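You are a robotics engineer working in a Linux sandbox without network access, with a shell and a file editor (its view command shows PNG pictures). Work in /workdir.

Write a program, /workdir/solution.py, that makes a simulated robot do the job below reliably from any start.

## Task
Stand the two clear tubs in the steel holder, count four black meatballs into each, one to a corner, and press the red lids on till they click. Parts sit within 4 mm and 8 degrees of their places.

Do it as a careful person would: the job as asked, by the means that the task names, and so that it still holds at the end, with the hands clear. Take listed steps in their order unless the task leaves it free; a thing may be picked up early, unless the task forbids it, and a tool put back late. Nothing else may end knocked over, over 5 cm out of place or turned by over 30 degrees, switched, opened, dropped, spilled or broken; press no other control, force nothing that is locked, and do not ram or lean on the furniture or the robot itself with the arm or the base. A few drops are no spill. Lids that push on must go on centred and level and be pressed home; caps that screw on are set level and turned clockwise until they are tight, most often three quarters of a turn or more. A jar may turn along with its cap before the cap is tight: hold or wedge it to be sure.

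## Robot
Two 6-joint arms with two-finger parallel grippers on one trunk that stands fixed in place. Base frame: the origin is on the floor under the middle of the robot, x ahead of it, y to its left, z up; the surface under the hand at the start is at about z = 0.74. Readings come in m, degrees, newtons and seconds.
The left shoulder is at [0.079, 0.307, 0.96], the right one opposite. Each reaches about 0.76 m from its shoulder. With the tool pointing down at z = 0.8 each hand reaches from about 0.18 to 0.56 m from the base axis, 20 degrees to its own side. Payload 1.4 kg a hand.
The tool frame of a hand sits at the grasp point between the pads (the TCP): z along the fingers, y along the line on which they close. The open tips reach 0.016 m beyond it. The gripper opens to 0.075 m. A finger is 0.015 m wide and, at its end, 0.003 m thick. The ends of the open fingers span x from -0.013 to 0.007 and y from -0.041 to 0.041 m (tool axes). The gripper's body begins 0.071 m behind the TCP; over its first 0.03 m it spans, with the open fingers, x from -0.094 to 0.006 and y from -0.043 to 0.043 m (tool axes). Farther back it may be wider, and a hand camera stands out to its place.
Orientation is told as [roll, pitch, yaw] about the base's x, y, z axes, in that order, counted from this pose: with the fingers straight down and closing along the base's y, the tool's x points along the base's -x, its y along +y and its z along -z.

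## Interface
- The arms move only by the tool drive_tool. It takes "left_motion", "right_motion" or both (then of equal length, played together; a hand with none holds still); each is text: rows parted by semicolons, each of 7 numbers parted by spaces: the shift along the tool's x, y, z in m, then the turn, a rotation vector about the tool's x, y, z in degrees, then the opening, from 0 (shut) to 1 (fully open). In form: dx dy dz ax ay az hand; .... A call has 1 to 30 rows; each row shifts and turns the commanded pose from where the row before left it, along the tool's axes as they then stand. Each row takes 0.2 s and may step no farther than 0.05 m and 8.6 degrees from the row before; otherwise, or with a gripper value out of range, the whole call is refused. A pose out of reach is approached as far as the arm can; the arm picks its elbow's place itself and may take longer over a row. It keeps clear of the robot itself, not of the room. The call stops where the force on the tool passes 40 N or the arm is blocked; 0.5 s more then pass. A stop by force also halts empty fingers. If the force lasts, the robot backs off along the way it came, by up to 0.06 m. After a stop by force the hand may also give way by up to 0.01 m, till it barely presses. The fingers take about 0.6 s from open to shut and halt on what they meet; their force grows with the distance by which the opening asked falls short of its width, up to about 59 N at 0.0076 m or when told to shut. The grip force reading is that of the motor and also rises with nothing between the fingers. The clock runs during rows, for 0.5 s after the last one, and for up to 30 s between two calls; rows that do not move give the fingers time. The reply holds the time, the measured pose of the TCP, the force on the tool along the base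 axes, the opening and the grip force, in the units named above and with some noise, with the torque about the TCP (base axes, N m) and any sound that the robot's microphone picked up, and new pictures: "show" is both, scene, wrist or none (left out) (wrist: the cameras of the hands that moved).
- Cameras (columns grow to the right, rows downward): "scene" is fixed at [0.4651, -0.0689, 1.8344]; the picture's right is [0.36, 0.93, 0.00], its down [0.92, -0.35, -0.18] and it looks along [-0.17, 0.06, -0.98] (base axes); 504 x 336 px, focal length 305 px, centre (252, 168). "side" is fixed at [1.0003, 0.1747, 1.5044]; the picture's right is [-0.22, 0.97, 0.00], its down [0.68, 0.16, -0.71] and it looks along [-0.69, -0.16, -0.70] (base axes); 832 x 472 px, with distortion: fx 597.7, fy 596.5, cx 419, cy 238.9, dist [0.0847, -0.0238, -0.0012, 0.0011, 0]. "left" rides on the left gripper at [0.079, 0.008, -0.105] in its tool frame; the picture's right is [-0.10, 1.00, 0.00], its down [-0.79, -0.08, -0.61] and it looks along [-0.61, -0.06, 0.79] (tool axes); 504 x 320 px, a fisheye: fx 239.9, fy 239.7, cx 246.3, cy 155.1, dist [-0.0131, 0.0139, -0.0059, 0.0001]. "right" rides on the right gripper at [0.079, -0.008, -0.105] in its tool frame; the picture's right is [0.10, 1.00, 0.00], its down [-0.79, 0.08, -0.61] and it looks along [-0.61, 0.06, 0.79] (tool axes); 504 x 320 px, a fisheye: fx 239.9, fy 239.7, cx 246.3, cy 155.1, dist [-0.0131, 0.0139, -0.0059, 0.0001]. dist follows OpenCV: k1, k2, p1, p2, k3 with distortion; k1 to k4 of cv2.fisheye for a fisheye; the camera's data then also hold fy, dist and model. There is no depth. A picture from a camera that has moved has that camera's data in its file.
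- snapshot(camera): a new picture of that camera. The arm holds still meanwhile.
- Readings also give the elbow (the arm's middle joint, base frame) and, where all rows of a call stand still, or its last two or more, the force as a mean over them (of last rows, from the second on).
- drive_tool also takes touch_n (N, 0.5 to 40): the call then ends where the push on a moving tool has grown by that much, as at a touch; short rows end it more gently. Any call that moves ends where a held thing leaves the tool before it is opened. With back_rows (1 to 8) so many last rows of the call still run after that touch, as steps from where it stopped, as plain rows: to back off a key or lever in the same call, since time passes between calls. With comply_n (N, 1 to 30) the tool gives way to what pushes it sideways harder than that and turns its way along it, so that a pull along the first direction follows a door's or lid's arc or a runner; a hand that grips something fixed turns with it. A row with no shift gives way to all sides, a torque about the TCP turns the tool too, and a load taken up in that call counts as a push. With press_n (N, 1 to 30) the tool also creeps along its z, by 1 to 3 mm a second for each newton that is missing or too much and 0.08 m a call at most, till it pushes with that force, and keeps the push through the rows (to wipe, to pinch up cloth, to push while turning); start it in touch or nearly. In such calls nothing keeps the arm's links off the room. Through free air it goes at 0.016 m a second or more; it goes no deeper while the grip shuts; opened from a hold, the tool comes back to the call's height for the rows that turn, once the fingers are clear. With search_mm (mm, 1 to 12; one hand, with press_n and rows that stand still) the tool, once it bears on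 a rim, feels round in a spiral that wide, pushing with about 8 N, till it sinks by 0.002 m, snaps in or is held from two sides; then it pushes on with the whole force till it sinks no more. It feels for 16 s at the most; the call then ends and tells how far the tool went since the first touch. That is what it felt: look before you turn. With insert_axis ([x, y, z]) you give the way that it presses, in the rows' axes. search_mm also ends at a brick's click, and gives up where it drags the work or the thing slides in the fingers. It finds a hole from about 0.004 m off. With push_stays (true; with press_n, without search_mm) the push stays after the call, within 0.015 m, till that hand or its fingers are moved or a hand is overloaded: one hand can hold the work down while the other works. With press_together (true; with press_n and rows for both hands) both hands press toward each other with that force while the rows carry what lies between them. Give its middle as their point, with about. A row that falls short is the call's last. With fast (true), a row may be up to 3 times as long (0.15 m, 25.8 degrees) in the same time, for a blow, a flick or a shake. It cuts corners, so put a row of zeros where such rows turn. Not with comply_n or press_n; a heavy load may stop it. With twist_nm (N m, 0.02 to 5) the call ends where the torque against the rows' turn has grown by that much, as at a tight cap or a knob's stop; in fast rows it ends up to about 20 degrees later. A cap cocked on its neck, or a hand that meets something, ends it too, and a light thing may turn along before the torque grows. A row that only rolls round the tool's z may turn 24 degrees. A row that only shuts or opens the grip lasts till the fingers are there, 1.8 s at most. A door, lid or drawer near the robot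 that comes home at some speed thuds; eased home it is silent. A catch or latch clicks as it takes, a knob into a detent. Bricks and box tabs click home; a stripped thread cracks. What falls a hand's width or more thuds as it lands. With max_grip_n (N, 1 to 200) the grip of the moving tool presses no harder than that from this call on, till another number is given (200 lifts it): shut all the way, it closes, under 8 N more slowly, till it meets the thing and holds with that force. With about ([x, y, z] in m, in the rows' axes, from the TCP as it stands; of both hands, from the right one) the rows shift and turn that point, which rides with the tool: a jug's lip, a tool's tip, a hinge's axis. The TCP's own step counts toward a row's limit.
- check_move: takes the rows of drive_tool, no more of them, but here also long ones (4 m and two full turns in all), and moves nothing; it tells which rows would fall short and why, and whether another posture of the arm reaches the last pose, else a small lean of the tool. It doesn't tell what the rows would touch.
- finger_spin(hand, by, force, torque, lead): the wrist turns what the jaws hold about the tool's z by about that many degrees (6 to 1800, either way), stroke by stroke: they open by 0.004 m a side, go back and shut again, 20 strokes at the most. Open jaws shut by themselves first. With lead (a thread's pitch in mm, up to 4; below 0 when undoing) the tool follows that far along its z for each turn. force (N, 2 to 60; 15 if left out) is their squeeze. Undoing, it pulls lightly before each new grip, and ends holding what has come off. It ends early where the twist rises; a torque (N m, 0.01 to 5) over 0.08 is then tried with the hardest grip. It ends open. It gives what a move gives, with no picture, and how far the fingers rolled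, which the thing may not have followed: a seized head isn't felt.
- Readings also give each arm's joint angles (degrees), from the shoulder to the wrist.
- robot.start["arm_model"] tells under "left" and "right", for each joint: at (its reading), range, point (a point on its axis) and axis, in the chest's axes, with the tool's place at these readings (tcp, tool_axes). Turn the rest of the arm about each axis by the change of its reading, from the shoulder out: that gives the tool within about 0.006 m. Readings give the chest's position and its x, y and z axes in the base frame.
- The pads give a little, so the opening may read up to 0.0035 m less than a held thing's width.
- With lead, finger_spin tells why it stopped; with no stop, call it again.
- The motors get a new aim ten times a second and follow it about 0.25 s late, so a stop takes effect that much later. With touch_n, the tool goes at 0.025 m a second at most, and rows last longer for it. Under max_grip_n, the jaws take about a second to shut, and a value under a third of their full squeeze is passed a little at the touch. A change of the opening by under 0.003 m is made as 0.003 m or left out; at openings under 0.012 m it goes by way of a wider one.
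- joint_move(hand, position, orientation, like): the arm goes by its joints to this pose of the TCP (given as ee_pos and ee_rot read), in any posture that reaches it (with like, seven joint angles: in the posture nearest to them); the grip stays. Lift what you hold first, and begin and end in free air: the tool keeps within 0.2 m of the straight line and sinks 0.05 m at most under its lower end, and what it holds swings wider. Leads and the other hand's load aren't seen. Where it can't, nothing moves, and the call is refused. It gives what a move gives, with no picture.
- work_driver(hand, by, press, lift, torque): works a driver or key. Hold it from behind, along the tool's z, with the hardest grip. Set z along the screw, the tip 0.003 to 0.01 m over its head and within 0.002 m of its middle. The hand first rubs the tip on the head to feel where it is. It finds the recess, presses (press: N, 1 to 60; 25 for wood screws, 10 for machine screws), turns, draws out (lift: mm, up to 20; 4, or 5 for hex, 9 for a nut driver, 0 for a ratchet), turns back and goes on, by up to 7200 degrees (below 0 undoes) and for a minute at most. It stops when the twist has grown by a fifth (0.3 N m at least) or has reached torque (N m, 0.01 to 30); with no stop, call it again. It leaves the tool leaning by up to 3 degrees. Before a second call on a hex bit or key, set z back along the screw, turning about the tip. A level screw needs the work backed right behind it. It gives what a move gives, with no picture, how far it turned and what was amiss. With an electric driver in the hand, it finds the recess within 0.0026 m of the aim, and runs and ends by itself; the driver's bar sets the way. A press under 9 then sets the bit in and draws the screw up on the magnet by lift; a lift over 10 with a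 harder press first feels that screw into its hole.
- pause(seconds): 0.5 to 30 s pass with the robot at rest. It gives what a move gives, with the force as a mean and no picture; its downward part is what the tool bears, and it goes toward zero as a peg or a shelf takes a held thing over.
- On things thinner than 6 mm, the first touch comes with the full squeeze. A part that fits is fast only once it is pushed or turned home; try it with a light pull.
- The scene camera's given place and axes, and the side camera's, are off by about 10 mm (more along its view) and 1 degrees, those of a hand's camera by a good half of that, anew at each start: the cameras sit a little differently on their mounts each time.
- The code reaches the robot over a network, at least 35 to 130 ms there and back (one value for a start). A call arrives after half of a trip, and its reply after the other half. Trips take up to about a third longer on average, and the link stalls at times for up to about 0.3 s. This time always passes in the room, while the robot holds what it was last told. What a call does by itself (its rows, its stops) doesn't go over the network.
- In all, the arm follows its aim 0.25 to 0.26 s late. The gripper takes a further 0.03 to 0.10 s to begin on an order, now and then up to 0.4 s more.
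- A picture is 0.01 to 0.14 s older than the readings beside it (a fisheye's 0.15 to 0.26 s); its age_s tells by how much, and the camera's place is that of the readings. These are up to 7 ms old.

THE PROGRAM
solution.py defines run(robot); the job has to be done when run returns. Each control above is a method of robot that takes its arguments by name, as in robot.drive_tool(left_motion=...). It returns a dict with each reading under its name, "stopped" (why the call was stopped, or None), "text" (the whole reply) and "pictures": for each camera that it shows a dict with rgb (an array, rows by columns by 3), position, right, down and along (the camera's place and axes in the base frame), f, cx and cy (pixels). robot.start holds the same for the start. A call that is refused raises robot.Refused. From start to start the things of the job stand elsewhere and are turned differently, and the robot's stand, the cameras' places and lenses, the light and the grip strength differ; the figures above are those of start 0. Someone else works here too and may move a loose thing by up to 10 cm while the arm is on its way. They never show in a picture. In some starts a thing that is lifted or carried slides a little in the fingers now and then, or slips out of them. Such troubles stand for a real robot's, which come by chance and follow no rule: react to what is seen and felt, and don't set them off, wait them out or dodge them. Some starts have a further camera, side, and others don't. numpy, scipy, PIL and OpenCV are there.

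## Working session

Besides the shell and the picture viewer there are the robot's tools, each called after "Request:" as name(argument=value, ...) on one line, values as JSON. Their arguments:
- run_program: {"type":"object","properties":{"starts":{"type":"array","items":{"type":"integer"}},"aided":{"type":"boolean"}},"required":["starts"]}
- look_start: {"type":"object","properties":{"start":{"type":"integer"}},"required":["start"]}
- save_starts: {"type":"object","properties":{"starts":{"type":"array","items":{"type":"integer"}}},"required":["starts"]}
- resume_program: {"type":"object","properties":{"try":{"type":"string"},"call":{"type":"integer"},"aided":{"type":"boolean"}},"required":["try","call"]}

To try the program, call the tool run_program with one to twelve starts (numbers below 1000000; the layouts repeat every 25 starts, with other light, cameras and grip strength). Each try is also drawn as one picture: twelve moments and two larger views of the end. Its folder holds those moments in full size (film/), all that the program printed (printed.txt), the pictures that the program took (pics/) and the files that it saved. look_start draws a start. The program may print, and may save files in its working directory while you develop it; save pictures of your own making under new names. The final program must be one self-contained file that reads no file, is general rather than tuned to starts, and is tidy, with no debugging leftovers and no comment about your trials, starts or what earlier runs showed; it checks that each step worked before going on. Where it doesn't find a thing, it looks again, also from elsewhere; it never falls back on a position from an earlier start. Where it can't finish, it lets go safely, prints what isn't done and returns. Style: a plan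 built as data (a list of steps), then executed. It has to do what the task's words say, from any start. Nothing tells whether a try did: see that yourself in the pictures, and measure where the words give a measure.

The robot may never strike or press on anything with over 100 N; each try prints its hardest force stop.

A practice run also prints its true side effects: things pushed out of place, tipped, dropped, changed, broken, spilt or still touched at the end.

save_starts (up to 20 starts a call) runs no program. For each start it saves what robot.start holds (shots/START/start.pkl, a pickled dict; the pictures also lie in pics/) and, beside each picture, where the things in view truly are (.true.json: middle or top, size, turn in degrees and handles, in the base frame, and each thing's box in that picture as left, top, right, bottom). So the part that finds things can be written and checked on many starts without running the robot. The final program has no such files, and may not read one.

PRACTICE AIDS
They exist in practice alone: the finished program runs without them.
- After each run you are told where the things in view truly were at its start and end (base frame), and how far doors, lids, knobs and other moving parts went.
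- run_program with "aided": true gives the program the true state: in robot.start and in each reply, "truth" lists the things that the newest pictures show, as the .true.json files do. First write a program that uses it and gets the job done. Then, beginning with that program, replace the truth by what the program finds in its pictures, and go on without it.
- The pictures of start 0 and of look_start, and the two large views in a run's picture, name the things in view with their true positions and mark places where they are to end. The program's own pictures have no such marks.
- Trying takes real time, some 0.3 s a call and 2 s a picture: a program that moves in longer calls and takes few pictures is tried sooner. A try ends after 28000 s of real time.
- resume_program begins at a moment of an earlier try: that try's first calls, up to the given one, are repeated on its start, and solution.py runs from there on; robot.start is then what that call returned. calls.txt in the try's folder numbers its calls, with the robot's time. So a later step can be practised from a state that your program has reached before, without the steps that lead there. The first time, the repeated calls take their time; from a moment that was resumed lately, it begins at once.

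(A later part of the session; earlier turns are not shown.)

```bash
cd /workdir; cat src/60_arm.py
```

```text
# ---------------------------------------------------------------- the arms

JOINTS = [0, 1, 3, 4, 5, 6]                     # the third of the seven readings is a dummy
ROW_SHIFT, ROW_TURN, MOST_ROWS = 0.048, 8.3 * DEG, 30
PLAY = 0.2 * DEG                                # half the slack between a motor and its link
# A joint trails its command by its droop and its friction, and creeps no finer than in steps of its slip.
DROOP = np.radians([0, -0.32, -0.2, -0.05, 0, 0])
FRICTION = np.radians([0.33, 1.53, 1.03, 1.12, 0.88, 0.85])
FRICTION_BY_LOAD = np.radians([0, 0.11, 0.15, 0, 0, 0])
SLIP = np.radians([0.22, 0.5, 0.45, 0.35, 0.25, 0.35])
STIFFNESS = np.array([80.0, 80, 80, 10, 10, 10])    # N m a radian


class Chain:
    """The nominal kinematics of an arm, in the base frame, for many sets of joint angles at once."""

    def __init__(self, model, chest):
        self.zero = np.radians(model["at"])[JOINTS]
        self.low, self.high = np.radians(model["range"])[JOINTS].T
        self.points = apply(chest, model["point"])[JOINTS]
        self.axes = unit(np.array(model["axis"])[JOINTS] @ chest[:3, :3].T)
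        self.tool = chest @ pose(proper(model["tool_axes"]), model["tcp"])
        upper, fore = unit(np.diff(self.points[1:4], axis=0))
        self.low[2] = max(self.low[2], self.zero[2] - np.arccos(upper @ fore) + 8 * DEG)    # never quite stretched

    def forward(self, angles):
        """Tool poses, Jacobians (shift of the TCP, turn) and points on the joint axes."""
        change = np.atleast_2d(angles) - self.zero
        link = np.tile(np.eye(4), (len(change), 1, 1))
        axes, points = np.zeros((2, len(change), 6, 3))
        for j, (axis, point) in enumerate(zip(self.axes, self.points)):
            axes[:, j], points[:, j] = link[:, :3, :3] @ axis, link[:, :3, :3] @ point + link[:, :3, 3]
            skew, angle = np.cross(np.eye(3), axis), change[:, j, None, None]
            step = np.tile(np.eye(4), (len(change), 1, 1))
            step[:, :3, :3] += np.sin(angle) * skew + (1 - np.cos(angle)) * (skew @ skew)
            step[:, :3, 3] = point - step[:, :3, :3] @ point
            link = link @ step
        tools = link @ self.tool
        slopes = np.concatenate([np.cross(axes, tools[:, None, :3, 3] - points), axes], 2).transpose(0, 2, 1)
        return tools, slopes, points

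    def seed(self, goals):
        """Joint angles near those that reach the goals with the elbow up."""
        wrist = goals[:, :3, 3] - 0.045 * goals[:, :3, 0] - 0.17 * goals[:, :3, 2] - self.points[0]
        bearing = np.arctan2(wrist[:, 1], wrist[:, 0])
        angles = np.tile(np.radians([0.0, 40, 75, 55, 90, 0]), (len(goals), 1))
        angles[:, 0] = bearing * self.axes[0, 2]
        tools, slopes, _ = self.forward(angles)
        lacking = np.cross(tools[:, :3, 1], goals[:, :3, 1])
        angles[:, 5] = np.arctan2((lacking * slopes[:, 3:, 5]).sum(1), (tools[:, :3, 1] * goals[:, :3, 1]).sum(1))
        return angles

    def solve(self, goals, angles=None):
        """Joint angles for the goals, and whether each is met."""
        angles = self.seed(goals) if angles is None else np.tile(angles, (len(goals), 1))
        for _ in range(25):
            tools, slopes, _ = self.forward(angles)
            error = np.c_[goals[:, :3, 3] - tools[:, :3, 3],
                          Rotation.from_matrix(goals[:, :3, :3] @ tools[:, :3, :3].transpose(0, 2, 1)).as_rotvec()]
            if np.abs(error).max() < 2e-6:
                break
            back = slopes.transpose(0, 2, 1)
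            step = np.linalg.solve(back @ slopes + 2e-5 * np.eye(6), back @ error[..., None])[..., 0]
            angles = angles + step / np.maximum(1, np.abs(step).max(1, keepdims=True) / 0.35)
            angles[:, 2] = np.maximum(angles[:, 2], self.low[2])
        return angles, np.abs(error).max(1) < 1e-3

    def weight_torques(self, angles):
        """Roughly what the arm's own weight loads each joint with, in N m."""
        tools, slopes, points = self.forward(angles)
        masses = ((1, points[:, 1:3].mean(1), 14.0), (2, points[:, 2:4].mean(1), 10.0), (3, points[:, 4], 5.0),
                  (5, (tools @ [-0.04, 0, -0.11, 1])[:, :3], 9.0))
        torques = np.zeros((len(tools), 6))
        for last, centre, weight in masses:
            moment = np.cross(centre[:, None] - points, -weight * UP)
            torques[:, :last + 1] += (moment * slopes[:, 3:].transpose(0, 2, 1)).sum(-1)[:, :last + 1]
        return torques - [0, 9.0, 4.8, 0.4, 0, 0]


class Arm:
    """One arm. It learns from its camera where it truly is, and leads its joints against their friction.

    Poses are those of the real fingers, in the station frame. The learnt errors are, for each joint, an offset,
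    a share of slack and a give under weight, and last a shift and turn of the station itself.
    """

    def __init__(self, robot, hand):
        self.robot, self.hand = robot, hand
        start = robot.start
        self.chain = Chain(start["arm_model"][hand], pose(proper(start["chest axes"]), start["chest position"]))
        self.station, self.local = np.eye(4), np.eye(4)
        self.errors = np.r_[np.zeros(6), -PLAY * np.array([1, 0.2, 0, 1, 1, 1]), np.zeros(10)]
        self.error_doubt = np.diag(np.square(np.r_[
            np.array([1.2, 2, 2, 2.5, 1.5, 3.5]) * DEG, np.full(6, 0.07 * DEG),
            np.array([0, 0.12, 0.25, 0.8, 1.5, 0]) * DEG, 0.018, 0.018, 0.004, 1.5 * DEG]))
        self.slack, self.droop, self.more_friction = np.zeros(6), DROOP, np.zeros(6)
        self.clicked, self.stopped, self.synced = False, None, False
        self.read(start)
        self.command = self.angles
        self.grip = min(self.opening / FULL_OPENING, 1.0)
        self.mount = inverse(self.told) @ View(start["pictures"][hand]).told
        self.held, self.hold, self.ready = None, None, False

    def read(self, reply):
        self.reply = reply
        rot = Rotation.from_euler("xyz", reply[self.hand + "_ee_rot"], degrees=True).as_matrix() @ TOOL_DOWN
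        self.told = pose(rot, reply[self.hand + "_ee_pos"])
        coarse = np.radians(reply[self.hand + "_joint angles"])[JOINTS]
        tools, slopes, _ = self.chain.forward(coarse)
        slope = slopes[0, :3]
        gain = slope.T @ np.linalg.inv(slope @ slope.T + 0.01 * np.eye(3))
        self.angles = coarse + gain @ (self.told[:3, 3] - tools[0, :3, 3])
        self.opening = reply[self.hand + "_gripper_width"]
        self.force = self.station[:3, :3].T @ reply[self.hand + "_wrist_force"]
        self.clicked |= any(sound in str(reply.get("heard")) for sound in ("click", "snap"))

    # ---- where the hand truly is

    def frame(self):
        """The base frame as seen from the station."""
        return self.local @ flat(*self.errors[18:]) @ inverse(self.station)

    def bend(self, angles, slack):
        """How far the links stand from their motors' readings."""
        return self.errors[:6] + self.errors[6:12] * slack + self.errors[12:18] * self.chain.weight_torques(angles)[0]

    def links(self):
        return self.angles + self.bend(self.angles, self.slack)

    def tools(self, links):
        return self.frame() @ self.chain.forward(links)[0]

    @property
    def pose(self):
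        return self.tools(self.links())[0]

    def slopes(self):
        """How each joint shifts and turns the TCP, along the station's axes."""
        return np.kron(np.eye(2), self.frame()[:3, :3]) @ self.chain.forward(self.links())[1][0]

    def reach(self, goals, near=None):
        """Link angles for the goals, and how far each stays inside the joints' ranges (below 0: out of reach)."""
        links, met = self.chain.solve(inverse(self.frame()) @ np.array(goals).reshape(-1, 4, 4), near)
        motors = links - self.errors[:6]
        room = np.minimum(motors - self.chain.low, self.chain.high - motors).min(1)
        return links, np.where(met, room, -1.0)

    def spheres(self, links, opening, load=()):
        """Centres and radii of spheres that enclose the hand, its load and the forearm, in each of these postures."""
        tools, _, points = self.chain.forward(links)
        hand = np.array([*hand_spheres(opening, self.mount[:3, 3]), *load])
        forearm = np.linspace(points[:, 2], points[:, 3], 6, axis=1)
        centres = np.concatenate([hand[:, :3] @ tools[:, :3, :3].transpose(0, 2, 1) + tools[:, None, :3, 3],
                                  forearm, points[:, 4:5]], 1)
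        return apply(self.frame(), centres), np.r_[hand[:, 3], np.full(7, 0.05)]

    def view(self):
        """What the hand's camera shows now, placed by the arm's readings."""
        if self.hand not in self.reply.get("pictures", ()):
            self.send([], 1, show="wrist")
        view = View(self.reply["pictures"][self.hand])
        view.free = gripper_mask(view, self.mount, self.opening)
        self.local = np.eye(4)
        joints = carry_over(pose(None, self.pose[:3, 3]))
        stray = joints @ spread(0.0011, 0.0009, 0.28, 0.22) @ joints.T
        joints = joints @ self.slopes()
        self.error_slopes = np.c_[joints, joints * self.slack, joints * self.chain.weight_torques(self.angles),
                                  np.eye(6)[:, [0, 1, 2, 5]]]
        view.pose = self.pose @ self.mount
        view.doubt = self.error_slopes @ self.error_doubt @ self.error_slopes.T + stray
        return view

    def learn_place(self, view, fit):
        """Corrects the newest view, and what is known of the arm, by a fit of the station's edges."""
        info, wrong = fit.info / 2, six_of(inverse(view.pose @ fit.pose))
        gain = self.error_doubt @ self.error_slopes.T @ np.linalg.solve(np.eye(6) + info @ view.doubt, info)
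        self.errors = self.errors + gain @ wrong
        self.error_doubt = self.error_doubt - gain @ self.error_slopes @ self.error_doubt
        view.pose, view.doubt = inverse(fit.pose), 2 * fit.doubt
        self.local = view.pose @ inverse(self.pose @ self.mount)

    def find_mount(self):
        """Finds how the camera really sits on the hand from the outline of the fingers at two openings."""
        seen, to_tool = inverse(self.mount), carry_over(self.mount)
        doubt = to_tool @ spread(0.004, 0.0075, 0.4, 0.4) @ to_tool.T
        info, pull, found = np.linalg.inv(doubt), np.zeros(6), 0
        for opening in (0.03, FULL_OPENING):
            self.set_fingers(opening, show="wrist")
            view = self.view()
            fit = fit_edges(view, lambda eye: gripper_edges(self.hand, self.opening), seen, doubt, mask=view.lens)
            if fit.support > 0.6:
                info, pull, found = info + fit.info, pull + fit.pull, found + 1
        if found == 2:
            self.mount = inverse(seen @ nudge(np.linalg.solve(info, pull)))
        return found == 2

    # ---- moving

    def friction(self, angles):
        return FRICTION + self.more_friction + FRICTION_BY_LOAD * self.chain.weight_torques(angles)[0]

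    def sync(self):
        """The robot never tells its commanded pose: makes it a known one, that in which the arm stands without strain."""
        self.command = np.clip(self.angles + self.droop, self.chain.low, self.chain.high)
        tool = self.chain.forward(self.command)[0][0]
        angles = Rotation.from_matrix(tool[:3, :3] @ TOOL_DOWN.T).as_euler("xyz", degrees=True)
        try:
            self.read(self.robot.joint_move(hand=self.hand, position=tool[:3, 3].tolist(), orientation=angles.tolist(),
                                            like=np.insert(self.command / DEG, 2, 0).tolist()))
            self.synced = True
        except self.robot.Refused:
            self.synced = False

    def send(self, commands, still=0, **options):
        """Drives through the commanded joint angles, then stands for some rows; tells why it stopped, if it did."""
        commands = np.clip(np.reshape(commands, (-1, 6)), self.chain.low - 2 * DEG, self.chain.high)
        rows, tools = [], self.chain.forward([self.command, *commands])[0]
        for before, after in zip(tools, tools[1:]):
            step = six_of(inverse(before) @ after)
            parts = int(max(np.linalg.norm(step[:3]) / ROW_SHIFT, np.linalg.norm(step[3:]) / ROW_TURN)) + 1
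            for k in range(parts):
                rows.append(np.r_[turn(-step[3:] * k / parts) @ step[:3], step[3:] / DEG] / parts)
        rows += [np.zeros(6)] * still
        for first in range(0, len(rows), MOST_ROWS):
            text = "; ".join(" ".join(f"{v:.6f}" for v in (*row, self.grip)) for row in rows[first:first + MOST_ROWS])
            now = {key: value for key, value in options.items() if key != "show" or first + MOST_ROWS >= len(rows)}
            self.read(self.robot.drive_tool(**{self.hand + "_motion": text}, **now))
            self.stopped = self.reply["stopped"] or ("fell short" if "out of reach" in self.reply["text"] else None)
            if self.stopped:
                break
        if len(commands):
            self.command = commands[-1]
        if self.stopped or "press_n" in options or len(commands) and not self.synced:
            self.sync()
        return self.stopped

    def follow(self, path, free=True, show=False):
        """Takes the links through the given angles, one set a row. Moves through free air teach it the friction."""
        start, friction = self.angles, self.friction(self.angles)
        heading = np.clip((self.command - start - self.droop) / friction, -0.75, 0.75)
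        last, slack, commands, run = self.links(), self.slack, [], np.zeros(6)
        for links in path:
            moving = np.abs(links - last) > 0.03 * DEG
            way = np.where(moving, np.sign(links - last), heading)
            run = np.where(way * heading > 0, run, 0) + np.abs(links - last) * moving
            slack, last = np.where(moving, way, slack), np.where(moving, links, last)
            if not commands and np.abs(way - heading).max() > 0.5:
                commands.append(start + self.droop + 0.85 * friction * way)
            heading = way
            commands.append(last - self.bend(last, slack) + self.droop + self.friction(last) * way)
        stuck = (run > 0) & (np.abs(commands[-1] - self.command) < 0.15 * DEG) & (heading * (self.command - start - self.droop) > friction)
        commands[-1] = np.where(stuck, self.command + 0.15 * DEG * heading, commands[-1])
        stopped = self.send(commands, 2 if show else 1, **({"show": "wrist"} if show else {}))
        self.slack = np.where(run > 1.0 * DEG, slack, np.clip(self.slack + (self.angles - start) / PLAY, -1, 1))
        if free and not stopped and np.linalg.norm(self.force) < 9:
            self.learn_lag(heading, run > 0, np.abs(self.angles - start) > SLIP)
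        return stopped

    def learn_lag(self, heading, driven, moved):
        """A joint that has just moved trails its command by its droop and friction; learns both from what is left over."""
        extra = self.command - self.angles - self.droop - self.friction(self.angles) * heading
        extra = np.clip(extra, -2 * SLIP, 2 * SLIP) * (driven & (moved | (extra * heading > 1.5 * SLIP)))
        self.droop = np.clip(self.droop + 0.15 * extra, DROOP - 0.6 * DEG, DROOP + 0.6 * DEG)
        self.more_friction = np.clip(self.more_friction + 0.08 * extra * heading, -0.25 * FRICTION, 0.25 * FRICTION)

    def lifted(self, links, height):
        """A posture with the hand this much higher: straight up where the arm reaches, else swung up from the shoulder."""
        higher, room = self.reach(pose(None, height * UP) @ self.tools(links), links)
        if room[0] > 6 * DEG:
            return higher[0]
        return links + np.eye(6)[1] * height / self.chain.forward(links)[1][0, 2, 1]

    def line(self, start, goal, speed):
        """Link angles, one set a row, that take the hand straight from the posture start toward the goal, as far as it reaches."""
        origin = self.tools(start)[0]
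        shift, rotation = goal[:3, 3] - origin[:3, 3], turn_of(goal[:3, :3] @ origin[:3, :3].T)
        shares = eased(max(np.linalg.norm(shift) / speed, np.linalg.norm(rotation) / (25 * DEG)))
        links, room = self.reach([pose(turn(s * rotation) @ origin[:3, :3], origin[:3, 3] + s * shift) for s in shares], start)
        count = np.cumprod(room > -1.5 * DEG).sum()
        return links[:count] if count else start[None]

    def arc(self, start, end):
        """Link angles, one set a row, that take all joints evenly from one posture to another."""
        tools = self.tools(np.linspace(start, end, 9))
        steps = np.array([six_of(inverse(a) @ b) for a, b in zip(tools, tools[1:])])
        shift, rotation = np.linalg.norm(steps.reshape(-1, 2, 3), axis=2).sum(0)
        return start + np.outer(eased(max(shift / 0.18, rotation / (36 * DEG))), end - start)

    def glide(self, goal, speed=0.08, **options):
        return self.follow(self.line(self.links(), goal, speed), **options)

    def miss(self, goal):
        """The shift and turn that would bring the hand to the goal, along the station's axes."""
        now = self.pose
        return np.r_[goal[:3, 3] - now[:3, 3], turn_of(goal[:3, :3] @ now[:3, :3].T)]

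    def trim(self, goal, within, tries=7):
        """Brings the hand within the six tolerances of the goal, stirring as few joints as will do; tells whether it is."""
        for left in range(tries, -1, -1):
            miss, slopes = self.miss(goal) / within, self.slopes() / within[:, None]
            if np.abs(miss).max() < 1 or not left:
                break
            choices = []
            for chosen in np.array(list(itertools.product((0, 1), repeat=6)))[1:]:
                part = slopes * chosen
                step = np.linalg.solve(part.T @ part + np.eye(6) * (0.3 / DEG) ** 2, part.T @ miss)
                least = SLIP - np.abs(self.errors[6:12] * (np.sign(step) - self.slack))
                step = np.sign(step) * np.maximum(np.abs(step), np.maximum(least, 0.05 * DEG)) * chosen
                choices.append((np.sum((miss - slopes @ step) ** 2) + np.sum((0.42 * SLIP * part) ** 2), step))
            step = min(choices, key=lambda choice: choice[0])[1]
            rows = 1 + int(np.abs(step).max() / (1.2 * DEG))
            if self.follow(np.linspace(self.links(), self.links() + step, rows + 1)[1:]):
                return False
        return np.abs(miss).max() < 1

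    def push(self, goal, force, rows=4):
        """Aims the soft joints so far past the goal that the hand, once held up there, pushes with this force."""
        links = self.reach(goal, self.links())[0][0]
        torques = self.slopes()[:3].T @ force
        aim = links - self.bend(links, self.slack) + self.droop + torques / STIFFNESS + self.friction(links) * np.tanh(torques / STIFFNESS / FRICTION)
        return self.send(np.linspace(self.command, aim, rows + 1)[1:], 2)

    def press(self, force):
        """Lets the robot itself bear straight down with this force for a while."""
        return self.send([], 15, press_n=force, insert_axis=(-self.told[2, :3]).tolist())

    def relax(self):
        """Takes all strain off the joints, so that the hand neither pushes nor springs when it lets go."""
        return self.send(np.linspace(self.command, self.angles + self.droop, 3)[1:])

    def set_fingers(self, opening, force=200, **options):
        self.grip = float(np.clip(opening / FULL_OPENING, 0, 1))
        self.send([], 2, max_grip_n=force, **options)


def eased(seconds):
    """The share of a move that is done after each row, gentle at its start and at its end."""
    rows = int(seconds / 0.2 + 1.8)
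    speeds = np.minimum(1, np.minimum((np.arange(rows) + 1) / 1.5, (rows - np.arange(rows)) / 2.5))
    return np.cumsum(speeds) / speeds.sum()
```

```bash
cd /workdir; cat src/70_bench.py src/80_moves.py
```

```text
# ---------------------------------------------------------------- what is known of the things

COUNTS = {"tub": 2, "lid": 2, "ball": 8}
HALF_SIZES = {"tub": TUB_HALF, "lid": LID_HALF, "ball": BALL_RADIUS}
SURE = {"tub": 0.5, "lid": 0.6, "ball": 0.5}    # the support of an edge fit that shows a thing is there
VOXEL, PILE_HEIGHT = 0.008, 0.15
WORK_REGION = (*BOARD[:2], WORK_RANGE)


def outline_points(kind):
    """Points in a thing's own frame whose hull encloses it."""
    half = HALF_SIZES[kind]
    if kind == "ball":
        return half * unit(np.array(list(itertools.product((-1, 0, 1), repeat=3)))) * 1.1
    top = square(0, 0, half, half, TUB_HEIGHT) if kind == "tub" else square(0, 0, KNOB_RADIUS, KNOB_RADIUS, LID_HEIGHT)
    return np.r_[square(0, 0, half, half, 0), square(0, 0, half, half, LID_PLATE), top]


class Thing:
    """A tub, lid or ball: its pose in the station frame and how surely it has been seen (over 1: from close by)."""

    def __init__(self, kind, where, score):
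        self.kind, self.pose, self.score = kind, where, score

    def boxes(self):
        half = HALF_SIZES[self.kind]
        if self.kind == "tub":
            return fence((0, 0, half, half), TUB_WALL, TUB_HEIGHT, self.pose)
        if self.kind == "lid":
            return [slab((0, 0, size, size), 0, top, self.pose) for size, top in ((half, LID_PLATE), (KNOB_RADIUS, LID_HEIGHT))]
        return [slab((0, 0, 0.8 * half, 0.8 * half), -0.8 * half, 0.8 * half, self.pose)]


class Pocket:
    """One of the holder's two places and what has been put there."""

    def __init__(self, place):
        self.place = flat(*place, PLATE_TOP)
        self.tub, self.lid, self.balls = None, None, {}

    def cell(self, corner):
        return apply(self.tub.pose, [*corner, TUB_WALL + BALL_REST])

    def rim(self):
        return self.tub.pose @ flat(0, 0, TUB_HEIGHT)


class Bench:
    """The things on the table, in the station frame, and the room that they leave."""

    def __init__(self, station):
        self.station, self.holder = station, np.eye(4)
        self.pockets = [Pocket(place) for place in POCKETS]
        self.loose, self.vain = [], []
        self.pile_points = field((*BOARD[:2], 0.5), VOXEL, z=-BOARD_THICKNESS)[:, :, None] + np.outer(
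            np.arange(0.5, 2 * PILE_HEIGHT / VOXEL), VOXEL * UP)
        self.pile_seen, self.pile_carved = np.zeros((2, *self.pile_points.shape[:3]), bool)
        self.pile_gaps = np.ones(self.pile_seen.shape)

    def things(self, without=None):
        placed = [thing for pocket in self.pockets for thing in (pocket.tub, pocket.lid) if thing]
        return [thing for thing in self.loose + placed if thing is not without]

    def seat(self, pocket):
        return self.holder @ pocket.place

    def is_placed(self, where):
        return any(pocket.tub and distance(pocket.tub.pose, where) < 0.04 for pocket in self.pockets)

    # ---- room

    def gaps(self, centres, radii, without=None):
        """For each set of spheres: its gap to each hard thing, and its gap to the pile of cloth."""
        things = self.things(without)
        boxes = [slab(BOARD, -0.1, 0), slab((0, 0, 2, 2), -0.1, -BOARD_THICKNESS), slab(*SHELF, inverse(self.station)),
                 *fence(TRAY, TRAY_WALL, TRAY_RIM), *holder_boxes(self.holder)]
        gaps = [np.linalg.norm(centres - thing.pose[:3, 3], axis=-1) - BALL_RADIUS for thing in things if thing.kind == "ball"]
        for frame, low, high in boxes + [box for thing in things if thing.kind != "ball" for box in thing.boxes()]:
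            over = np.abs(apply(inverse(frame), centres) - (low + high) / 2) - (high - low) / 2
            gaps.append(np.linalg.norm(np.maximum(over, 0), axis=-1) + np.minimum(over.max(-1), 0))
        cells = np.moveaxis(centres - self.pile_points[0, 0, 0], -1, 0) / VOXEL
        soft = ndimage.map_coordinates(self.pile_gaps, cells, order=1, mode="nearest")
        return (np.array(gaps) - radii).min(-1).T, (soft - radii).min(-1)

    def map_pile(self, views):
        """Bounds the pile of cloth: it can only be where no view shows anything else, and its sides slope."""
        for view in views:
            coloured = red_mask(view, 0.2) | (view.tint > 0.16) & (view.value > 50)
            coloured = ndimage.binary_fill_holes(cv2.morphologyEx(coloured.astype(np.uint8), cv2.MORPH_CLOSE, np.ones((7, 7))))
            pixels = view.project(self.pile_points)
            seen = view.sample(view.free, pixels) > 0.99
            inside = view.sample(coloured.astype(np.float32), pixels) > 0.01
            self.pile_seen |= seen & inside
            self.pile_carved |= seen & ~inside
        solid = np.cumprod(~self.pile_carved[..., 1:], axis=2).astype(bool)
        foot = solid[..., 0] & self.pile_seen[..., 1] & (outside(BOARD, self.pile_points[:, :, 0]) > -0.02)
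        for lid in self.things():
            if lid.kind == "lid" and lid.score > 0.8:
                foot &= np.linalg.norm(self.pile_points[:, :, 0, :2] - lid.pose[:2, 3], axis=-1) > 0.055
        patches = ndimage.label(foot)[0]
        foot &= np.bincount(patches.ravel())[patches] * VOXEL ** 2 > 0.002
        foot = ndimage.binary_dilation(foot, iterations=20, mask=solid[..., 0] & ~self.pile_seen[..., 1])
        slope = 0.025 + 1.6 * VOXEL * ndimage.distance_transform_edt(foot)
        heights = np.minimum(np.minimum((solid.sum(2) + 1) * VOXEL, slope), PILE_HEIGHT) * foot
        inside = self.pile_points[..., 2] + BOARD_THICKNESS < heights[..., None]
        if inside.any():
            self.pile_gaps = VOXEL * np.where(inside, 0.5 - ndimage.distance_transform_edt(inside),
                                              ndimage.distance_transform_edt(~inside) - 0.5)

    # ---- seeing

    def blinds(self, frame, kinds=("lid", "ball"), without=None):
        """The boxes of the holder and of things of these kinds, which hide what lies behind them, as seen from a frame."""
        boxes = holder_boxes(self.holder) + [box for thing in self.things(without) if thing.kind in kinds for box in thing.boxes()]
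        return [(inverse(frame) @ at, low, high) for at, low, high in boxes]

    def register(self, view):
        """A fit of the station's edges to a view, or None where too little of it shows."""
        guesses = [(inverse(view.pose), view.doubt)]
        if np.trace(view.doubt[3:, 3:]) > (2.2 * DEG) ** 2:
            back, seen = carry_over(self.holder), inverse(view.pose) @ self.holder
            pins = [pin_to_label(view, seen, doubt_at(view, self.holder), pair)
                    for ends in label_ends(view, PLATE_TOP) for pair in (ends, ends[::-1])]
            guesses = [(seen @ inverse(self.holder), back @ doubt @ back.T) for seen, doubt, surprise in pins if surprise < 30]
        fits = [fit_edges(view, lambda eye: station_edges(eye, self.holder), *guess, self.blinds(np.eye(4))) for guess in guesses]
        return max((fit for fit in fits if fit.count >= 15 and fit.support > 0.55), key=lambda fit: fit.score, default=None)

    def fit(self, view, kind, guess, doubt):
        """Fits a thing's edges near a guessed pose; the result's pose is in the station frame."""
        fit = fit_edges(view, EDGES[kind], inverse(view.pose) @ guess, doubt, self.blinds(guess, ()), tries=30)
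        return fit._replace(pose=view.pose @ fit.pose)

    def fit_loose(self, view, kind, where):
        """The best fit of a thing that lies at about this place in any of the ways it can."""
        if kind == "ball":
            return self.fit(view, kind, where, spread(0.003, 0.0005, 0.01, 0.01))
        fits = [self.fit(view, kind, guess, doubt + doubt_at(view, guess))
                for guess, doubt in resting(where, HALF_SIZES[kind], self.holder)]
        return max(fits, key=lambda fit: fit.support * min(fit.count, 8))

    def take_stock(self, views, kinds=COUNTS):
        """Lists anew the loose things that the views show from afar."""
        for kind in kinds:
            found = [(score - 0.25 * sum(k == kind and distance(where, at) < 0.02 for k, at in self.vain), where)
                     for score, where in find(kind, views, WORK_REGION, self.holder) if not self.is_placed(where)]
            wanted = COUNTS[kind] - sum({"tub": bool(p.tub), "lid": bool(p.lid), "ball": len(p.balls)}[kind] for p in self.pockets)
            found = thin_out([pair for pair in found if pair[0] > 0.2], 1.5 * HALF_SIZES[kind])[:wanted]
            self.loose = [thing for thing in self.loose if thing.kind != kind] + [Thing(kind, at, score) for score, at in found]
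        self.map_pile(views)

    def refresh(self, view, target, span, kinds):
        """Brings the loose things round a target up to date from a close view; returns those that it shows."""
        middle, shown = target.pose[:3, 3], []
        for kind in kinds:
            half, known = HALF_SIZES[kind], [thing for thing in self.loose if thing.kind == kind]
            found = [(score + 0.25 * any(distance(thing.pose, where) < 0.6 * half for thing in known), score, where)
                     for score, where in find(kind, [view], (*middle[:2], span), self.holder) if not self.is_placed(where)]
            for _, score, where in sorted(found, key=lambda entry: -entry[0])[:2 * COUNTS[kind]]:
                ray = unit(where[:3, 3] - view.eye)
                gaps = [np.linalg.norm(np.cross(thing.pose[:3, 3] - view.eye, ray)) for thing in known]
                thing = known[np.argmin(gaps)] if min(gaps, default=1) < 1.2 * half else Thing(kind, where, 0)
                if thing in shown:
                    continue
                fit = self.fit_loose(view, kind, where)
                if fit.count >= 4 and fit.support > SURE[kind] and score + fit.support > (1.0 if thing in known else 1.25):
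                    if thing is target or -ray[2] > 0.62:
                        thing.pose, thing.score = fit.pose, 1 + fit.support
                        if thing not in known:
                            known.append(thing)
                            self.loose.append(thing)
                    shown.append(thing)
        for thing in list(self.loose):
            points = apply(thing.pose, outline_points(thing.kind))
            if (thing.kind in kinds and thing not in shown and distance(thing.pose, target.pose) < 0.8 * span
                    and view.sees(points).all() and not hidden(points[-1], view.eye, self.blinds(np.eye(4), without=thing))):
                thing.score -= 0.4
                if thing.score < 0.3:
                    self.loose.remove(thing)
        return shown

    def forget(self, thing):
        """Notes that a thing wasn't to be had where it seemed to lie."""
        self.vain.append((thing.kind, thing.pose))
        self.loose = [other for other in self.loose if other is not thing]

    def see_pocket(self, view, pocket):
        """Takes from a close view whether a tub stands in the pocket, how it stands, and where its balls lie."""
        seat = self.seat(pocket)
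        if not pocket.tub:
            fit = self.fit(view, "tub", seat, spread(0.0015, 0.003, 3, 2))
            off = six_of(inverse(seat) @ fit.pose)
            if fit.support < SURE["tub"] - 0.05 or np.abs(off / tolerance(0.004, 0.004, 5, 6)).max() > 1:
                return
            pocket.tub = Thing("tub", seat @ flat(*off[:2], 0, off[5]), 2.0)
        fit = self.fit(view, "tub", pocket.tub.pose, spread(0.001, 0.0003, 0.2, 1.0))
        if fit.support > SURE["tub"] - 0.1:
            off = (six_of(inverse(seat) @ fit.pose) + six_of(inverse(seat) @ pocket.tub.pose)) / 2
            pocket.tub.pose = seat @ flat(*off[:2], 0, off[5])
        for corner in CORNERS:
            score, where = best_ball(view, pocket.cell(corner), 0.005)
            if score > 0.3:
                pocket.balls[corner] = apply(inverse(pocket.tub.pose), where[:3, 3])[:2] - corner
        self.loose = [thing for thing in self.loose if not self.is_placed(thing.pose)]

    def follow_holder(self, view):
        """Finds the holder anew and, if it has been shifted, moves what stands in it along."""
        found = find_holder(view, 0.0, holder_edges)
        if found and np.abs(apply(found[0], square(*PLATE, 0)) - apply(self.holder, square(*PLATE, 0))).max() > 0.005:
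            for thing in set(self.things()) - set(self.loose):
                thing.pose = found[0] @ inverse(self.holder) @ thing.pose
            self.holder = found[0]


# ---------------------------------------------------------------- choosing grasps and ways

# How a kind is taken: the height of the grip on it, the openings to come with, the squeeze, the width that it then
# has, in how many turns it can be taken, and how far the hand must rise till the fingertips are clear of it.
Handling = namedtuple("Handling", "height openings force width turns clear")
HANDLING = {"tub": Handling(0.0215, (FULL_OPENING,), 12, 0.0655, 4, 0.024),
            "lid": Handling(0.019, (0.042,), 30, 0.021, 12, 0.018),
            "ball": Handling(0.0, (0.043, 0.037), 5, 0.0275, 24, 0.026)}
Grasp = namedtuple("Grasp", "cost arm thing hold opening")

GRIP_POINT = np.array([-0.001, 0, 0.0095])      # the spot between the pads that bears a thing, in tool axes
VIEW_POINT = np.array([0.024, 0, 0.07])         # a spot that the hand's camera sees well, in front of the fingers
PITCHES = np.radians([-20, -10, 0, 10, 20, 28, 35, 41, 46, 50])
HOVER = 0.055
PARKED = np.radians([-45, 5, 90, 85, 90, 0])


def hand_poses(point, tool_point, turns=24):
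    """Tool poses, in many turns and leans, that bring a point of the tool to this point."""
    rots = [turn([0, 0, 2 * np.pi * k / turns]) @ turn([0, -pitch, 0]) @ TOOL_DOWN for k in range(turns) for pitch in PITCHES]
    return np.array([pose(rot, point - rot @ tool_point) for rot in rots])


def raised(poses, height, way=UP):
    return pose(None, height * way) @ poses


def quarters(where):
    return np.array([where @ flat(0, 0, 0, k * np.pi / 2) for k in range(4)])


def load_spheres(arm):
    """Spheres (x, y, z, radius) in tool axes that enclose what the hand holds."""
    if not arm.held:
        return []
    if arm.held.kind == "ball":
        return [(*arm.hold[:3, 3], BALL_RADIUS)]
    ticks = np.linspace(-1, 1, 4) * (HALF_SIZES[arm.held.kind] - 0.005)
    return [(*apply(arm.hold, [x, y, 0.008]), 0.008) for x in ticks for y in ticks]


def pose_costs(bench, arm, goals, opening, without=None, wanted=0.008, load=(), rise=0.0):
    """How awkward each tool pose is, come to from this far above it, and its link angles.

    Awkward are things close by, a leaning hand, joints near their ends and an elbow too straight for fine moves.
    """
    links, room = arm.reach(goals)
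    elbow = links[:, 2].copy()
    if rise and (room > 0).any():
        higher, room_there = arm.reach(raised(goals[room > 0], rise))
        elbow[room > 0] = np.minimum(elbow[room > 0], higher[:, 2])
        room[room > 0] = np.minimum(room[room > 0], room_there)
    costs, fine = np.full(len(goals), np.inf), room > 0.5 * DEG
    if fine.any():
        hard, soft = bench.gaps(*arm.spheres(links[fine], opening, load), without)
        crowded = (np.maximum(wanted - hard, 0) / wanted * 2) ** 2 + np.maximum(wanted / 4 - hard, 0) / 0.0002
        lean = np.arccos(np.clip(-goals[fine, 2, 2], -1, 1))
        costs[fine] = (crowded.sum(1) + (np.maximum(wanted + 0.004 - soft, 0) / 0.008) ** 2
                       + (np.maximum(12 * DEG - room[fine], 0) / (4 * DEG)) ** 2 + (lean / (25 * DEG)) ** 2
                       + (np.maximum(48 * DEG + arm.errors[2] - elbow[fine], 0) / (5.5 * DEG)) ** 2)
    return costs, links


def way_costs(start, ends):
    return np.abs(ends - start) @ np.array([0.3, 0.3, 0.3, 0.3, 1.0, 0.5])


def drop_poses(arm, cell, rim, opening, centre):
    """Tool poses that hold a ball's centre over the cell with the fingertips just above the rim."""
    goals = hand_poses(cell, centre)
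    spheres = np.array(hand_spheres(opening, arm.mount[:3, 3]))
    tips = spheres[spheres[:, 2] > 0]
    goals[:, 2, 3] = rim + 0.004 - (goals[:, 2, :3] @ tips[:, :3].T - tips[:, 3]).min(1)
    return goals


def tipping_cost(angle):
    """A ball that comes down tipped from the side it lay on rolls off its place."""
    return 12 * np.tanh((angle / (14 * DEG)) ** 2)


def drop_costs(bench, arm, cell):
    """For each pitch at which a ball is taken: how awkward it is to drop it into the cell."""
    goals = drop_poses(arm, cell, cell[2] - TUB_WALL - BALL_REST + TUB_HEIGHT, 0.036, GRIP_POINT)
    costs = pose_costs(bench, arm, goals, 0.036, wanted=0.004, rise=0.02)[0].reshape(-1, len(PITCHES)).min(0)
    return (costs + tipping_cost(PITCHES[:, None] - PITCHES)).min(1)


def grasps(bench, arm, things, target):
    """The best way for the arm to take each of the things at each opening, so that it can also set it on the target."""
    kind = things[0].kind
    handling = HANDLING[kind]
    holds = hand_poses(handling.height * UP, GRIP_POINT, handling.turns)
    later = np.tile(drop_costs(bench, arm, target[:3, 3]), handling.turns) if kind == "ball" else 0
    for thing in things:
        for opening in handling.openings:
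            costs, links = pose_costs(bench, arm, thing.pose @ holds, opening, thing, rise=HOVER)
            costs += later + way_costs(arm.links(), links) + (opening < handling.openings[0])
            fine = np.isfinite(costs)
            if kind != "ball" and fine.any():
                ends, there = zip(*(pose_costs(bench, arm, end @ holds[fine], opening, thing, rise=0.03)
                                    for end in quarters(target)))
                costs[fine] += np.min(np.array(ends) + way_costs(links[fine], np.array(there)), axis=0)
            yield Grasp(costs.min() + 8 * max(0.85 - thing.score, 0), arm, thing, holds[costs.argmin()], opening)


def route(bench, arm, end):
    """The postures, from the present one to the end, between which even arcs keep the arm and its load clear."""
    start, load = arm.links(), load_spheres(arm)
    ends = arm.tools([start, end])

    def gap(postures):
        hard, soft = bench.gaps(*arm.spheres(postures, arm.opening, load), arm.held)
        return np.minimum(hard.min(1), soft + 0.004)

    routes, at_ends = [[start, end]], gap([start, end])
    for lift in (0.005, 0.025, 0.05, 0.09, 0.14):
        top = ends[:, 2, 3].max() + lift
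        tops = [arm.lifted(links, top - at[2, 3]) for at, links in zip(ends, (start, end))]
        routes += [[start, tops[0], end], [start, tops[1], end], [start, *tops, end]]
    best = None
    for postures in routes:
        samples = np.concatenate([np.linspace(a, b, 3 + int(np.abs(b - a).max() / (2.5 * DEG))) for a, b in zip(postures, postures[1:])])
        gone = np.linalg.norm(arm.tools(samples)[:, None, :3, 3] - ends[:, :3, 3], axis=-1)
        wanted = np.minimum((at_ends - 0.003 + 0.25 * gone).min(1), 0.018 if arm.ready else 0.04)
        lack = (wanted - gap(samples)).max()
        if lack <= 0:
            return postures
        best = min(best or (lack, postures), (lack, postures), key=lambda pair: pair[0])
    return best[1]
```

```bash
cd /workdir; cat src/90_job.py
```

```text
# ---------------------------------------------------------------- doing the job

LOOSELY, CLOSELY, FINELY = tolerance(0.002, 0.002, 3, 3), tolerance(0.0012, 0.003, 2, 2), tolerance(0.0007, 0.002, 1.0, 0.9)
PRESS_FORCES, HARDEST_PRESS = (12, 22), 29

# How far a held thing may be from where it is thought to be: level across the fingers, along their closing line
# and upward, then turned about these three axes.
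JUST_GRIPPED = np.array([0.002, 0.0005, 0.0005, 0.5 * DEG, 0.5 * DEG, 2 * DEG])
HELD_STILL = np.array([0.0005, 0.0003, 0.0005, 0.3 * DEG, 0.4 * DEG, 0.4 * DEG])
SLID = np.array([0.002, 0.0005, 0.004, 1 * DEG, 5 * DEG, 4 * DEG])


class Setback(Exception):
    """Something did not go as planned; the step is taken up afresh."""


class Worker:
    """Does the steps of the plan with one arm at a time, the other one parked."""

    def __init__(self, robot):
        self.robot = robot
        self.arms = [Arm(robot, "right"), Arm(robot, "left")]
        self.active, self.bench, self.cameras, self.searches, self.in_doubt = None, None, {}, 0, False

    # ---- looking

    def fixed_views(self):
        """New pictures of the fixed cameras, with the robot blanked out, in the station frame once that is known."""
        views = []
        for name in ("scene", "side"):
            if name not in self.robot.start["pictures"]:
                continue
            view = View(self.robot.snapshot(camera=name)["pictures"][name])
            view.free = view.free.copy()
            cover(view, view.free, apply(inverse(view.told), list(itertools.product(*zip(*slab(*SHELF)[1:])))), 4)
            for arm in self.arms:
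                centres, radii = arm.spheres(arm.links(), arm.opening)
                for centre, radius in zip(apply(inverse(view.told) @ arm.station, centres[0]), radii):
                    cover(view, view.free, centre + square(0, 0, radius + 0.01, radius + 0.01, 0))
            if name not in self.cameras:
                view.doubt = mount_doubt(view)
                found = self.find_station(view)
                if not found:
                    continue
                self.cameras[name] = inverse(found.pose)
            view.pose, view.doubt = self.cameras[name], spread(0.002, 0.001, 0.2, 0.2)
            views.append(view)
        return views

    def find_station(self, view):
        """The fit of the station to a view in the base frame. The first one founds the station frame."""
        found = find_holder(view, TABLE_HEIGHT + BOARD_THICKNESS, station_edges)
        if found and not self.bench:
            self.bench = Bench(found[0])
            for arm in self.arms:
                arm.station = found[0]
        return found and found[1]

    def look(self, arm, plays=(HELD_STILL, SLID)):
        """A view of the hand's camera. It tells how the hand holds its load, and where the hand is."""
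        view = arm.view()
        if arm.held:
            self.see_load(arm, view, plays)
        fit = self.bench.register(view)
        if fit:
            arm.learn_place(view, fit)
        view.placed = bool(fit)
        return view

    def see_load(self, arm, view, plays):
        """Fits the held thing to the view, allowing it more play only if that fits clearly better."""
        kind, seen, up = arm.held.kind, inverse(arm.mount) @ arm.hold, arm.pose[2, :3]
        level = pose(proper([np.cross([0, 1, 0], up), [0, 1, 0], up]), apply(arm.hold, HANDLING[kind].height * UP))
        to_thing, needed = carry_over(inverse(arm.hold) @ level), SURE[kind] - 0.05
        for play in plays:
            sizes = play * np.repeat([1, 0.01 if kind == "ball" else 1], 3)
            fit = fit_edges(view, EDGES[kind], seen, to_thing @ np.diag(sizes ** 2) @ to_thing.T, tries=30)
            if fit.count >= 3 and fit.support > needed:
                arm.hold, needed = arm.mount @ fit.pose, fit.support + 0.08
        if kind != "tub":
            cover(view, view.free, apply(inverse(arm.mount) @ arm.hold, outline_points(kind)))

    def peer(self, arm, point, farther=0.0, avoid=()):
        """Moves the hand to where its camera sees the point well, in another turn than the poses to avoid, and looks."""
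        goals = hand_poses(point, VIEW_POINT + farther * unit(VIEW_POINT - arm.mount[:3, 3]))
        wanted = 0.02 if arm.ready else 0.05
        costs, links = pose_costs(self.bench, arm, goals, arm.opening, arm.held, wanted, load_spheres(arm))
        costs += way_costs(arm.links(), links)
        for other in avoid:
            costs += 6 * np.maximum(goals[:, :3, 1] @ other[:3, 1] - 0.6, 0) / 0.4
        if not costs.min() < 60:
            raise Setback("no place to look from")
        self.travel(arm, links[costs.argmin()])
        return self.look(arm)

    def survey(self, thorough=False):
        """Takes stock from the fixed cameras and, if thorough, from a hand's camera all round the board."""
        views = []
        if thorough:
            self.searches += 1
            for x, y in square(*BOARD[:2], 0.11, 0.13, 0)[:, :2]:
                arm = self.arms[int(apply(self.bench.station, [x, y, 0])[1] > 0.03)]
                self.take_turn(arm)
                views.append(self.peer(arm, np.array([x, y, 0]), 0.06 + 0.03 * (self.searches % 3)))
        self.take_turn(None)
        fixed = self.fixed_views()
        for view in fixed[:1]:
            self.bench.follow_holder(view)
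        self.bench.take_stock(fixed + [view for view in views if view.placed])

    def take_bearings(self):
        """After a mishap: looks anew at the whole bench and into the open pockets."""
        arm, self.in_doubt = self.active, False
        self.survey()
        if arm and not arm.held:
            self.take_turn(arm)
            for pocket in self.bench.pockets:
                if not pocket.lid:
                    self.inspect(arm, pocket)

    # ---- moving

    def mishap(self, text):
        self.in_doubt = True
        return Setback(text)

    def check(self, arm, stopped):
        """Raises a setback if the load has left the hand or the move was cut short."""
        if arm.held and arm.opening < HANDLING[arm.held.kind].width - 0.006:
            lost, arm.held = arm.held, None
            raise self.mishap(f"the {lost.kind} slipped out")
        if stopped:
            raise self.mishap(f"the {arm.hand} arm {stopped.split(';')[0]}")

    def travel(self, arm, end, show=True):
        postures = route(self.bench, arm, end) if self.bench else [arm.links(), end]
        self.check(arm, arm.follow(np.concatenate([arm.arc(a, b) for a, b in zip(postures, postures[1:])]), show=show))

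    def travel_to(self, arm, goal):
        links, room = arm.reach(goal)
        if room[0] < -1 * DEG:
            raise Setback("a pose on the way is out of reach")
        self.travel(arm, links[0])

    def glide(self, arm, goal, speed=0.08, **options):
        self.check(arm, arm.glide(goal, speed, **options))

    def trim(self, arm, goal, within, tries=7):
        there = arm.trim(goal, within, tries)
        self.check(arm, arm.stopped)
        return there

    def park(self, arm):
        self.travel(arm, np.r_[PARKED[:5], np.clip(arm.links()[5], -1, 1)], show=False)

    def take_turn(self, arm):
        """Parks the arm at work and, unless arm is None, gets that one ready."""
        if self.active and self.active is not arm:
            self.park(self.active)
        self.active = arm
        if arm and not arm.ready:
            self.calibrate(arm)

    def calibrate(self, arm):
        """Learns how the camera sits on the hand and where the hand truly is, from three sides of the holder."""
        views, poses, mounted = [], [], False
        for farther in (0.13, 0.10, 0.07, 0.13, 0.16, 0.10, 0.13):
            view = self.peer(arm, self.bench.holder[:3, 3] + 0.02 * np.array([0, -1, 0]), farther, poses[-2:])
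            if not mounted:
                mounted = arm.find_mount()
                view = self.look(arm)
            poses.append(arm.pose)
            views += [view] * view.placed
            if len(views) == 3:
                arm.ready = True
                self.bench.map_pile(views)
                return
        raise Setback(f"the {arm.hand} camera does not find the holder")

    # ---- taking things

    def best_grasp(self, things, arms, target):
        options = [grasp._replace(cost=grasp.cost + 2.0 * (arm is not self.active) + 1.5 * (not arm.ready))
                   for arm in arms if things for grasp in grasps(self.bench, arm, things, target)]
        return min((grasp for grasp in options if grasp.cost < 80), key=lambda grasp: grasp.cost, default=None)

    def choose(self, kind, target):
        """The best grasp of any loose thing of the kind, with its arm ready; searches if none is known."""
        for search in (None, False, True):
            if search is not None:
                self.survey(search)
            while True:
                grasp = self.best_grasp([thing for thing in self.bench.loose if thing.kind == kind], self.arms, target)
                if not grasp:
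                    break
                was_ready = grasp.arm.ready
                self.take_turn(grasp.arm)
                if was_ready:
                    return grasp
        raise Setback(f"no {kind} is found within reach")

    def sight(self, arm, thing, span):
        """Looks at the thing and at what lies round it."""
        kinds = {other.kind for other in self.bench.loose} if span > 0.05 else {thing.kind}
        if thing not in self.bench.refresh(self.look(arm), thing, span, kinds):
            self.bench.forget(thing)
            raise Setback(f"the {thing.kind} is not where it was seen")

    def fetch(self, kind, target):
        """Has a thing of the kind in hand, gripped so that it can be set on the target; returns the arm."""
        for arm in self.arms:
            if arm.held:
                self.take_turn(arm)
                if arm.held.kind == kind:
                    return arm
                self.put_back(arm)
        grasp, handling = self.choose(kind, target), HANDLING[kind]
        arm, thing = grasp.arm, grasp.thing

        def goal(height=0.0):
            return raised(thing.pose @ grasp.hold, height, thing.pose[:3, 2])

        for _ in range(4):
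            if abs(arm.opening - grasp.opening) > 0.003:
                arm.set_fingers(grasp.opening)
            self.travel_to(arm, goal(HOVER))
            self.sight(arm, thing, 0.12)
            grasp = self.best_grasp([thing], [arm], target)
            if not grasp:
                thing.score -= 0.3
                raise Setback(f"the {kind} is out of reach")
            if np.abs(arm.miss(goal(HOVER)) / tolerance(0.015, 0.02, 12, 16)).max() < 1:
                break
        if abs(arm.opening - grasp.opening) > 0.003:
            arm.set_fingers(grasp.opening)
        self.glide(arm, goal(handling.clear), show=True)
        self.sight(arm, thing, 0.03)
        self.trim(arm, goal(handling.clear), CLOSELY)
        self.glide(arm, goal(), 0.05)
        if arm.miss(goal())[2] < -0.007:
            self.glide(arm, goal(handling.clear))
            raise Setback(f"the fingers came down on the {kind}")
        self.trim(arm, goal(), LOOSELY, 3)
        arm.set_fingers(0, handling.force, show="wrist")
        if abs(arm.opening - handling.width) > 0.005:
            arm.set_fingers(grasp.opening)
            self.glide(arm, goal(HOVER))
            self.bench.vain.append((kind, thing.pose))
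            raise Setback(f"the fingers missed the {kind}")
        self.bench.loose.remove(thing)
        arm.held, arm.hold = thing, inverse(arm.pose) @ thing.pose
        arm.hold[1, 3] -= apply(arm.hold, handling.height * UP)[1]
        self.look(arm, [JUST_GRIPPED])
        self.glide(arm, goal(0.035))
        return arm

    # ---- setting things down

    def bring(self, arm, goal, within):
        """Brings the load to the tool pose that goal() gives for the present hold, by turns looking and correcting."""
        self.travel_to(arm, raised(goal(), 0.02))
        if not self.look(arm).placed:
            raise self.mishap("the holder is not where it was seen")
        self.glide(arm, goal(), 0.06, show=True)
        for _ in range(4):
            self.look(arm)
            near = np.abs(arm.miss(goal()) / within).max() < 2.5
            if self.trim(arm, goal(), within) and near:
                return
        if np.abs(arm.miss(goal()) / within).max() > 2:
            raise Setback("the hand does not settle on its place")

    def pick_pose(self, arm, goals, opening, extra=0.0, wanted=0.008):
        """Which of these tool poses suits best to set the load down from; puts the load back if none will do."""
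        costs, links = pose_costs(self.bench, arm, goals, opening, wanted=wanted, rise=0.03)
        costs += extra + way_costs(arm.links(), links)
        if not costs.min() < 120:
            self.put_back(arm)
            raise Setback("the place is out of reach with this grip")
        return costs.argmin()

    def line_up(self, arm, target, clear):
        """Brings the load level and square over the target, this far above it; returns the goal at any height."""
        ends = quarters(target)
        end = ends[self.pick_pose(arm, ends @ inverse(arm.hold), HANDLING[arm.held.kind].openings[0])]

        def goal(height=clear):
            return raised(end @ inverse(arm.hold), height)

        self.bring(arm, goal, FINELY)
        return goal

    def let_go(self, arm, opening, rise=0.03):
        thing, arm.held = arm.held, None
        thing.pose = arm.pose @ arm.hold
        arm.set_fingers(opening)
        self.glide(arm, raised(arm.pose, rise), 0.06)
        return thing

    def put_back(self, arm):
        """Sets the load down where it was taken from."""
        goal = arm.held.pose @ inverse(arm.hold)
        self.travel_to(arm, raised(goal, 0.035))
        self.look(arm)
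        self.glide(arm, goal, 0.04, free=False)
        self.bench.loose.append(self.let_go(arm, HANDLING[arm.held.kind].openings[-1]))

    def seat(self, pocket):
        arm = self.fetch("tub", self.bench.seat(pocket))
        goal = self.line_up(arm, self.bench.seat(pocket), POCKET_RIM - PLATE_TOP + 0.003)
        self.glide(arm, goal(0.001), 0.03, show=True)
        self.look(arm)
        if apply(arm.pose @ arm.hold, square(0, 0, TUB_HALF, TUB_HALF, 0))[:, 2].max() > POCKET_RIM - 0.003:
            self.glide(arm, raised(goal(), 0.01))
            raise Setback("the tub caught on the holder")
        self.let_go(arm, FULL_OPENING)
        self.inspect(arm, pocket)
        if not pocket.tub:
            raise self.mishap("the tub does not stand in the holder")

    def inspect(self, arm, pocket):
        """Looks into a pocket: whether a tub stands there, and how, and which of its corners hold a ball."""
        seat, poses = self.bench.seat(pocket), []
        for _ in range(3):
            view = self.peer(arm, apply(seat, [0, 0, 0.015]), 0, poses)
            poses.append(arm.pose)
            if view.placed:
                self.bench.see_pocket(view, pocket)
                if pocket.tub:
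                    return

    def fill(self, pocket, corner):
        arm = self.fetch("ball", pose(None, pocket.cell(corner)))
        opening = arm.opening + 0.008

        def goals():
            return drop_poses(arm, pocket.cell(0.975 * np.array(corner)), pocket.rim()[2, 3], opening, arm.hold[:3, 3])

        tipped = np.arccos(np.clip((goals() @ arm.hold)[:, 2, 2], -1, 1))
        best = self.pick_pose(arm, goals(), opening, tipping_cost(tipped), 0.004)
        self.bring(arm, lambda: goals()[best], tolerance(0.0009, 0.002, 3, 4))
        self.let_go(arm, opening, 0.015)
        self.inspect(arm, pocket)

    def close(self, pocket):
        arm = self.fetch("lid", pocket.rim())
        goal = self.line_up(arm, pocket.rim(), 0.005)
        arm.clicked, stopped = False, None
        self.glide(arm, goal(0), 0.03, free=False)
        for force in PRESS_FORCES:
            if not arm.clicked and not stopped:
                stopped = arm.push(goal(0), -force * UP)
        if not arm.clicked:
            arm.press(HARDEST_PRESS)
        arm.relax()
        self.check(arm, None)
        if not arm.clicked:
            self.glide(arm, goal(0.02))
            raise Setback("the lid did not click")
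        pocket.lid = arm.held
        self.let_go(arm, HANDLING["lid"].openings[0])

    # ---- the plan

    def find_bench(self):
        """Parks both arms and finds the station with the fixed cameras or, failing that, from high up with a hand's."""
        for arm in self.arms:
            arm.sync()
            self.park(arm)
        self.fixed_views()
        for (arm, side), (x, y) in itertools.product(zip(self.arms, (-1, 1)), ((0.34, 0.2), (0.42, 0.1), (0.34, 0.05))):
            if not self.bench:
                if self.active not in (None, arm):
                    self.park(self.active)
                self.active = arm
                self.travel_to(arm, pose(turn([0, -15 * DEG, 0]) @ TOOL_DOWN, (x, side * y, 0.98)))
                self.find_station(arm.view())
        if not self.bench:
            raise Setback("the holder is not found")
        self.survey()

    def state(self, step):
        """Whether the step is done, and whether what it builds on is."""
        if step.action == "find_bench" or not self.bench:
            return bool(self.bench), step.action == "find_bench"
        pocket = self.bench.pockets[step.pocket]
        return {"seat": (pocket.tub, True), "fill": (step.corner in pocket.balls, pocket.tub and not pocket.lid),
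                "close": (pocket.lid, len(pocket.balls) == len(CORNERS))}[step.action]

    def do(self, step):
        for _ in range(ATTEMPTS):
            try:
                if self.in_doubt and self.bench:
                    self.take_bearings()
                done, due = self.state(step)
                if done or not due:
                    return
                arguments = [] if step.pocket is None else [self.bench.pockets[step.pocket]]
                getattr(self, step.action)(*arguments, *[step.corner] * bool(step.corner))
            except (Setback, self.robot.Refused) as setback:
                print(f"{step.text}: {setback}")

    def withdraw(self):
        """Puts down whatever is still held and takes the hands clear."""
        for _ in range(3):
            try:
                for arm in self.arms:
                    if arm.held:
                        self.take_turn(arm)
                        self.put_back(arm)
                return self.take_turn(None)
            except (Setback, self.robot.Refused) as setback:
                print(f"withdraw: {setback}")


Step = namedtuple("Step", "text action pocket corner", defaults=(None, None))
PLAN = ([Step("find the things", "find_bench")]
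        + [Step(f"stand tub {k + 1} in the holder", "seat", k) for k in (0, 1)]
        + [Step(f"put ball {n + 1} into tub {k + 1}", "fill", k, corner) for k in (0, 1) for n, corner in enumerate(CORNERS)]
        + [Step(f"press the lid onto tub {k + 1}", "close", k) for k in (0, 1)])
ATTEMPTS = 7


def run(robot):
    worker = Worker(robot)
    for step in PLAN:
        worker.do(step)
    worker.withdraw()
    for step in PLAN:
        if not worker.state(step)[0]:
            print("not done:", step.text)
```

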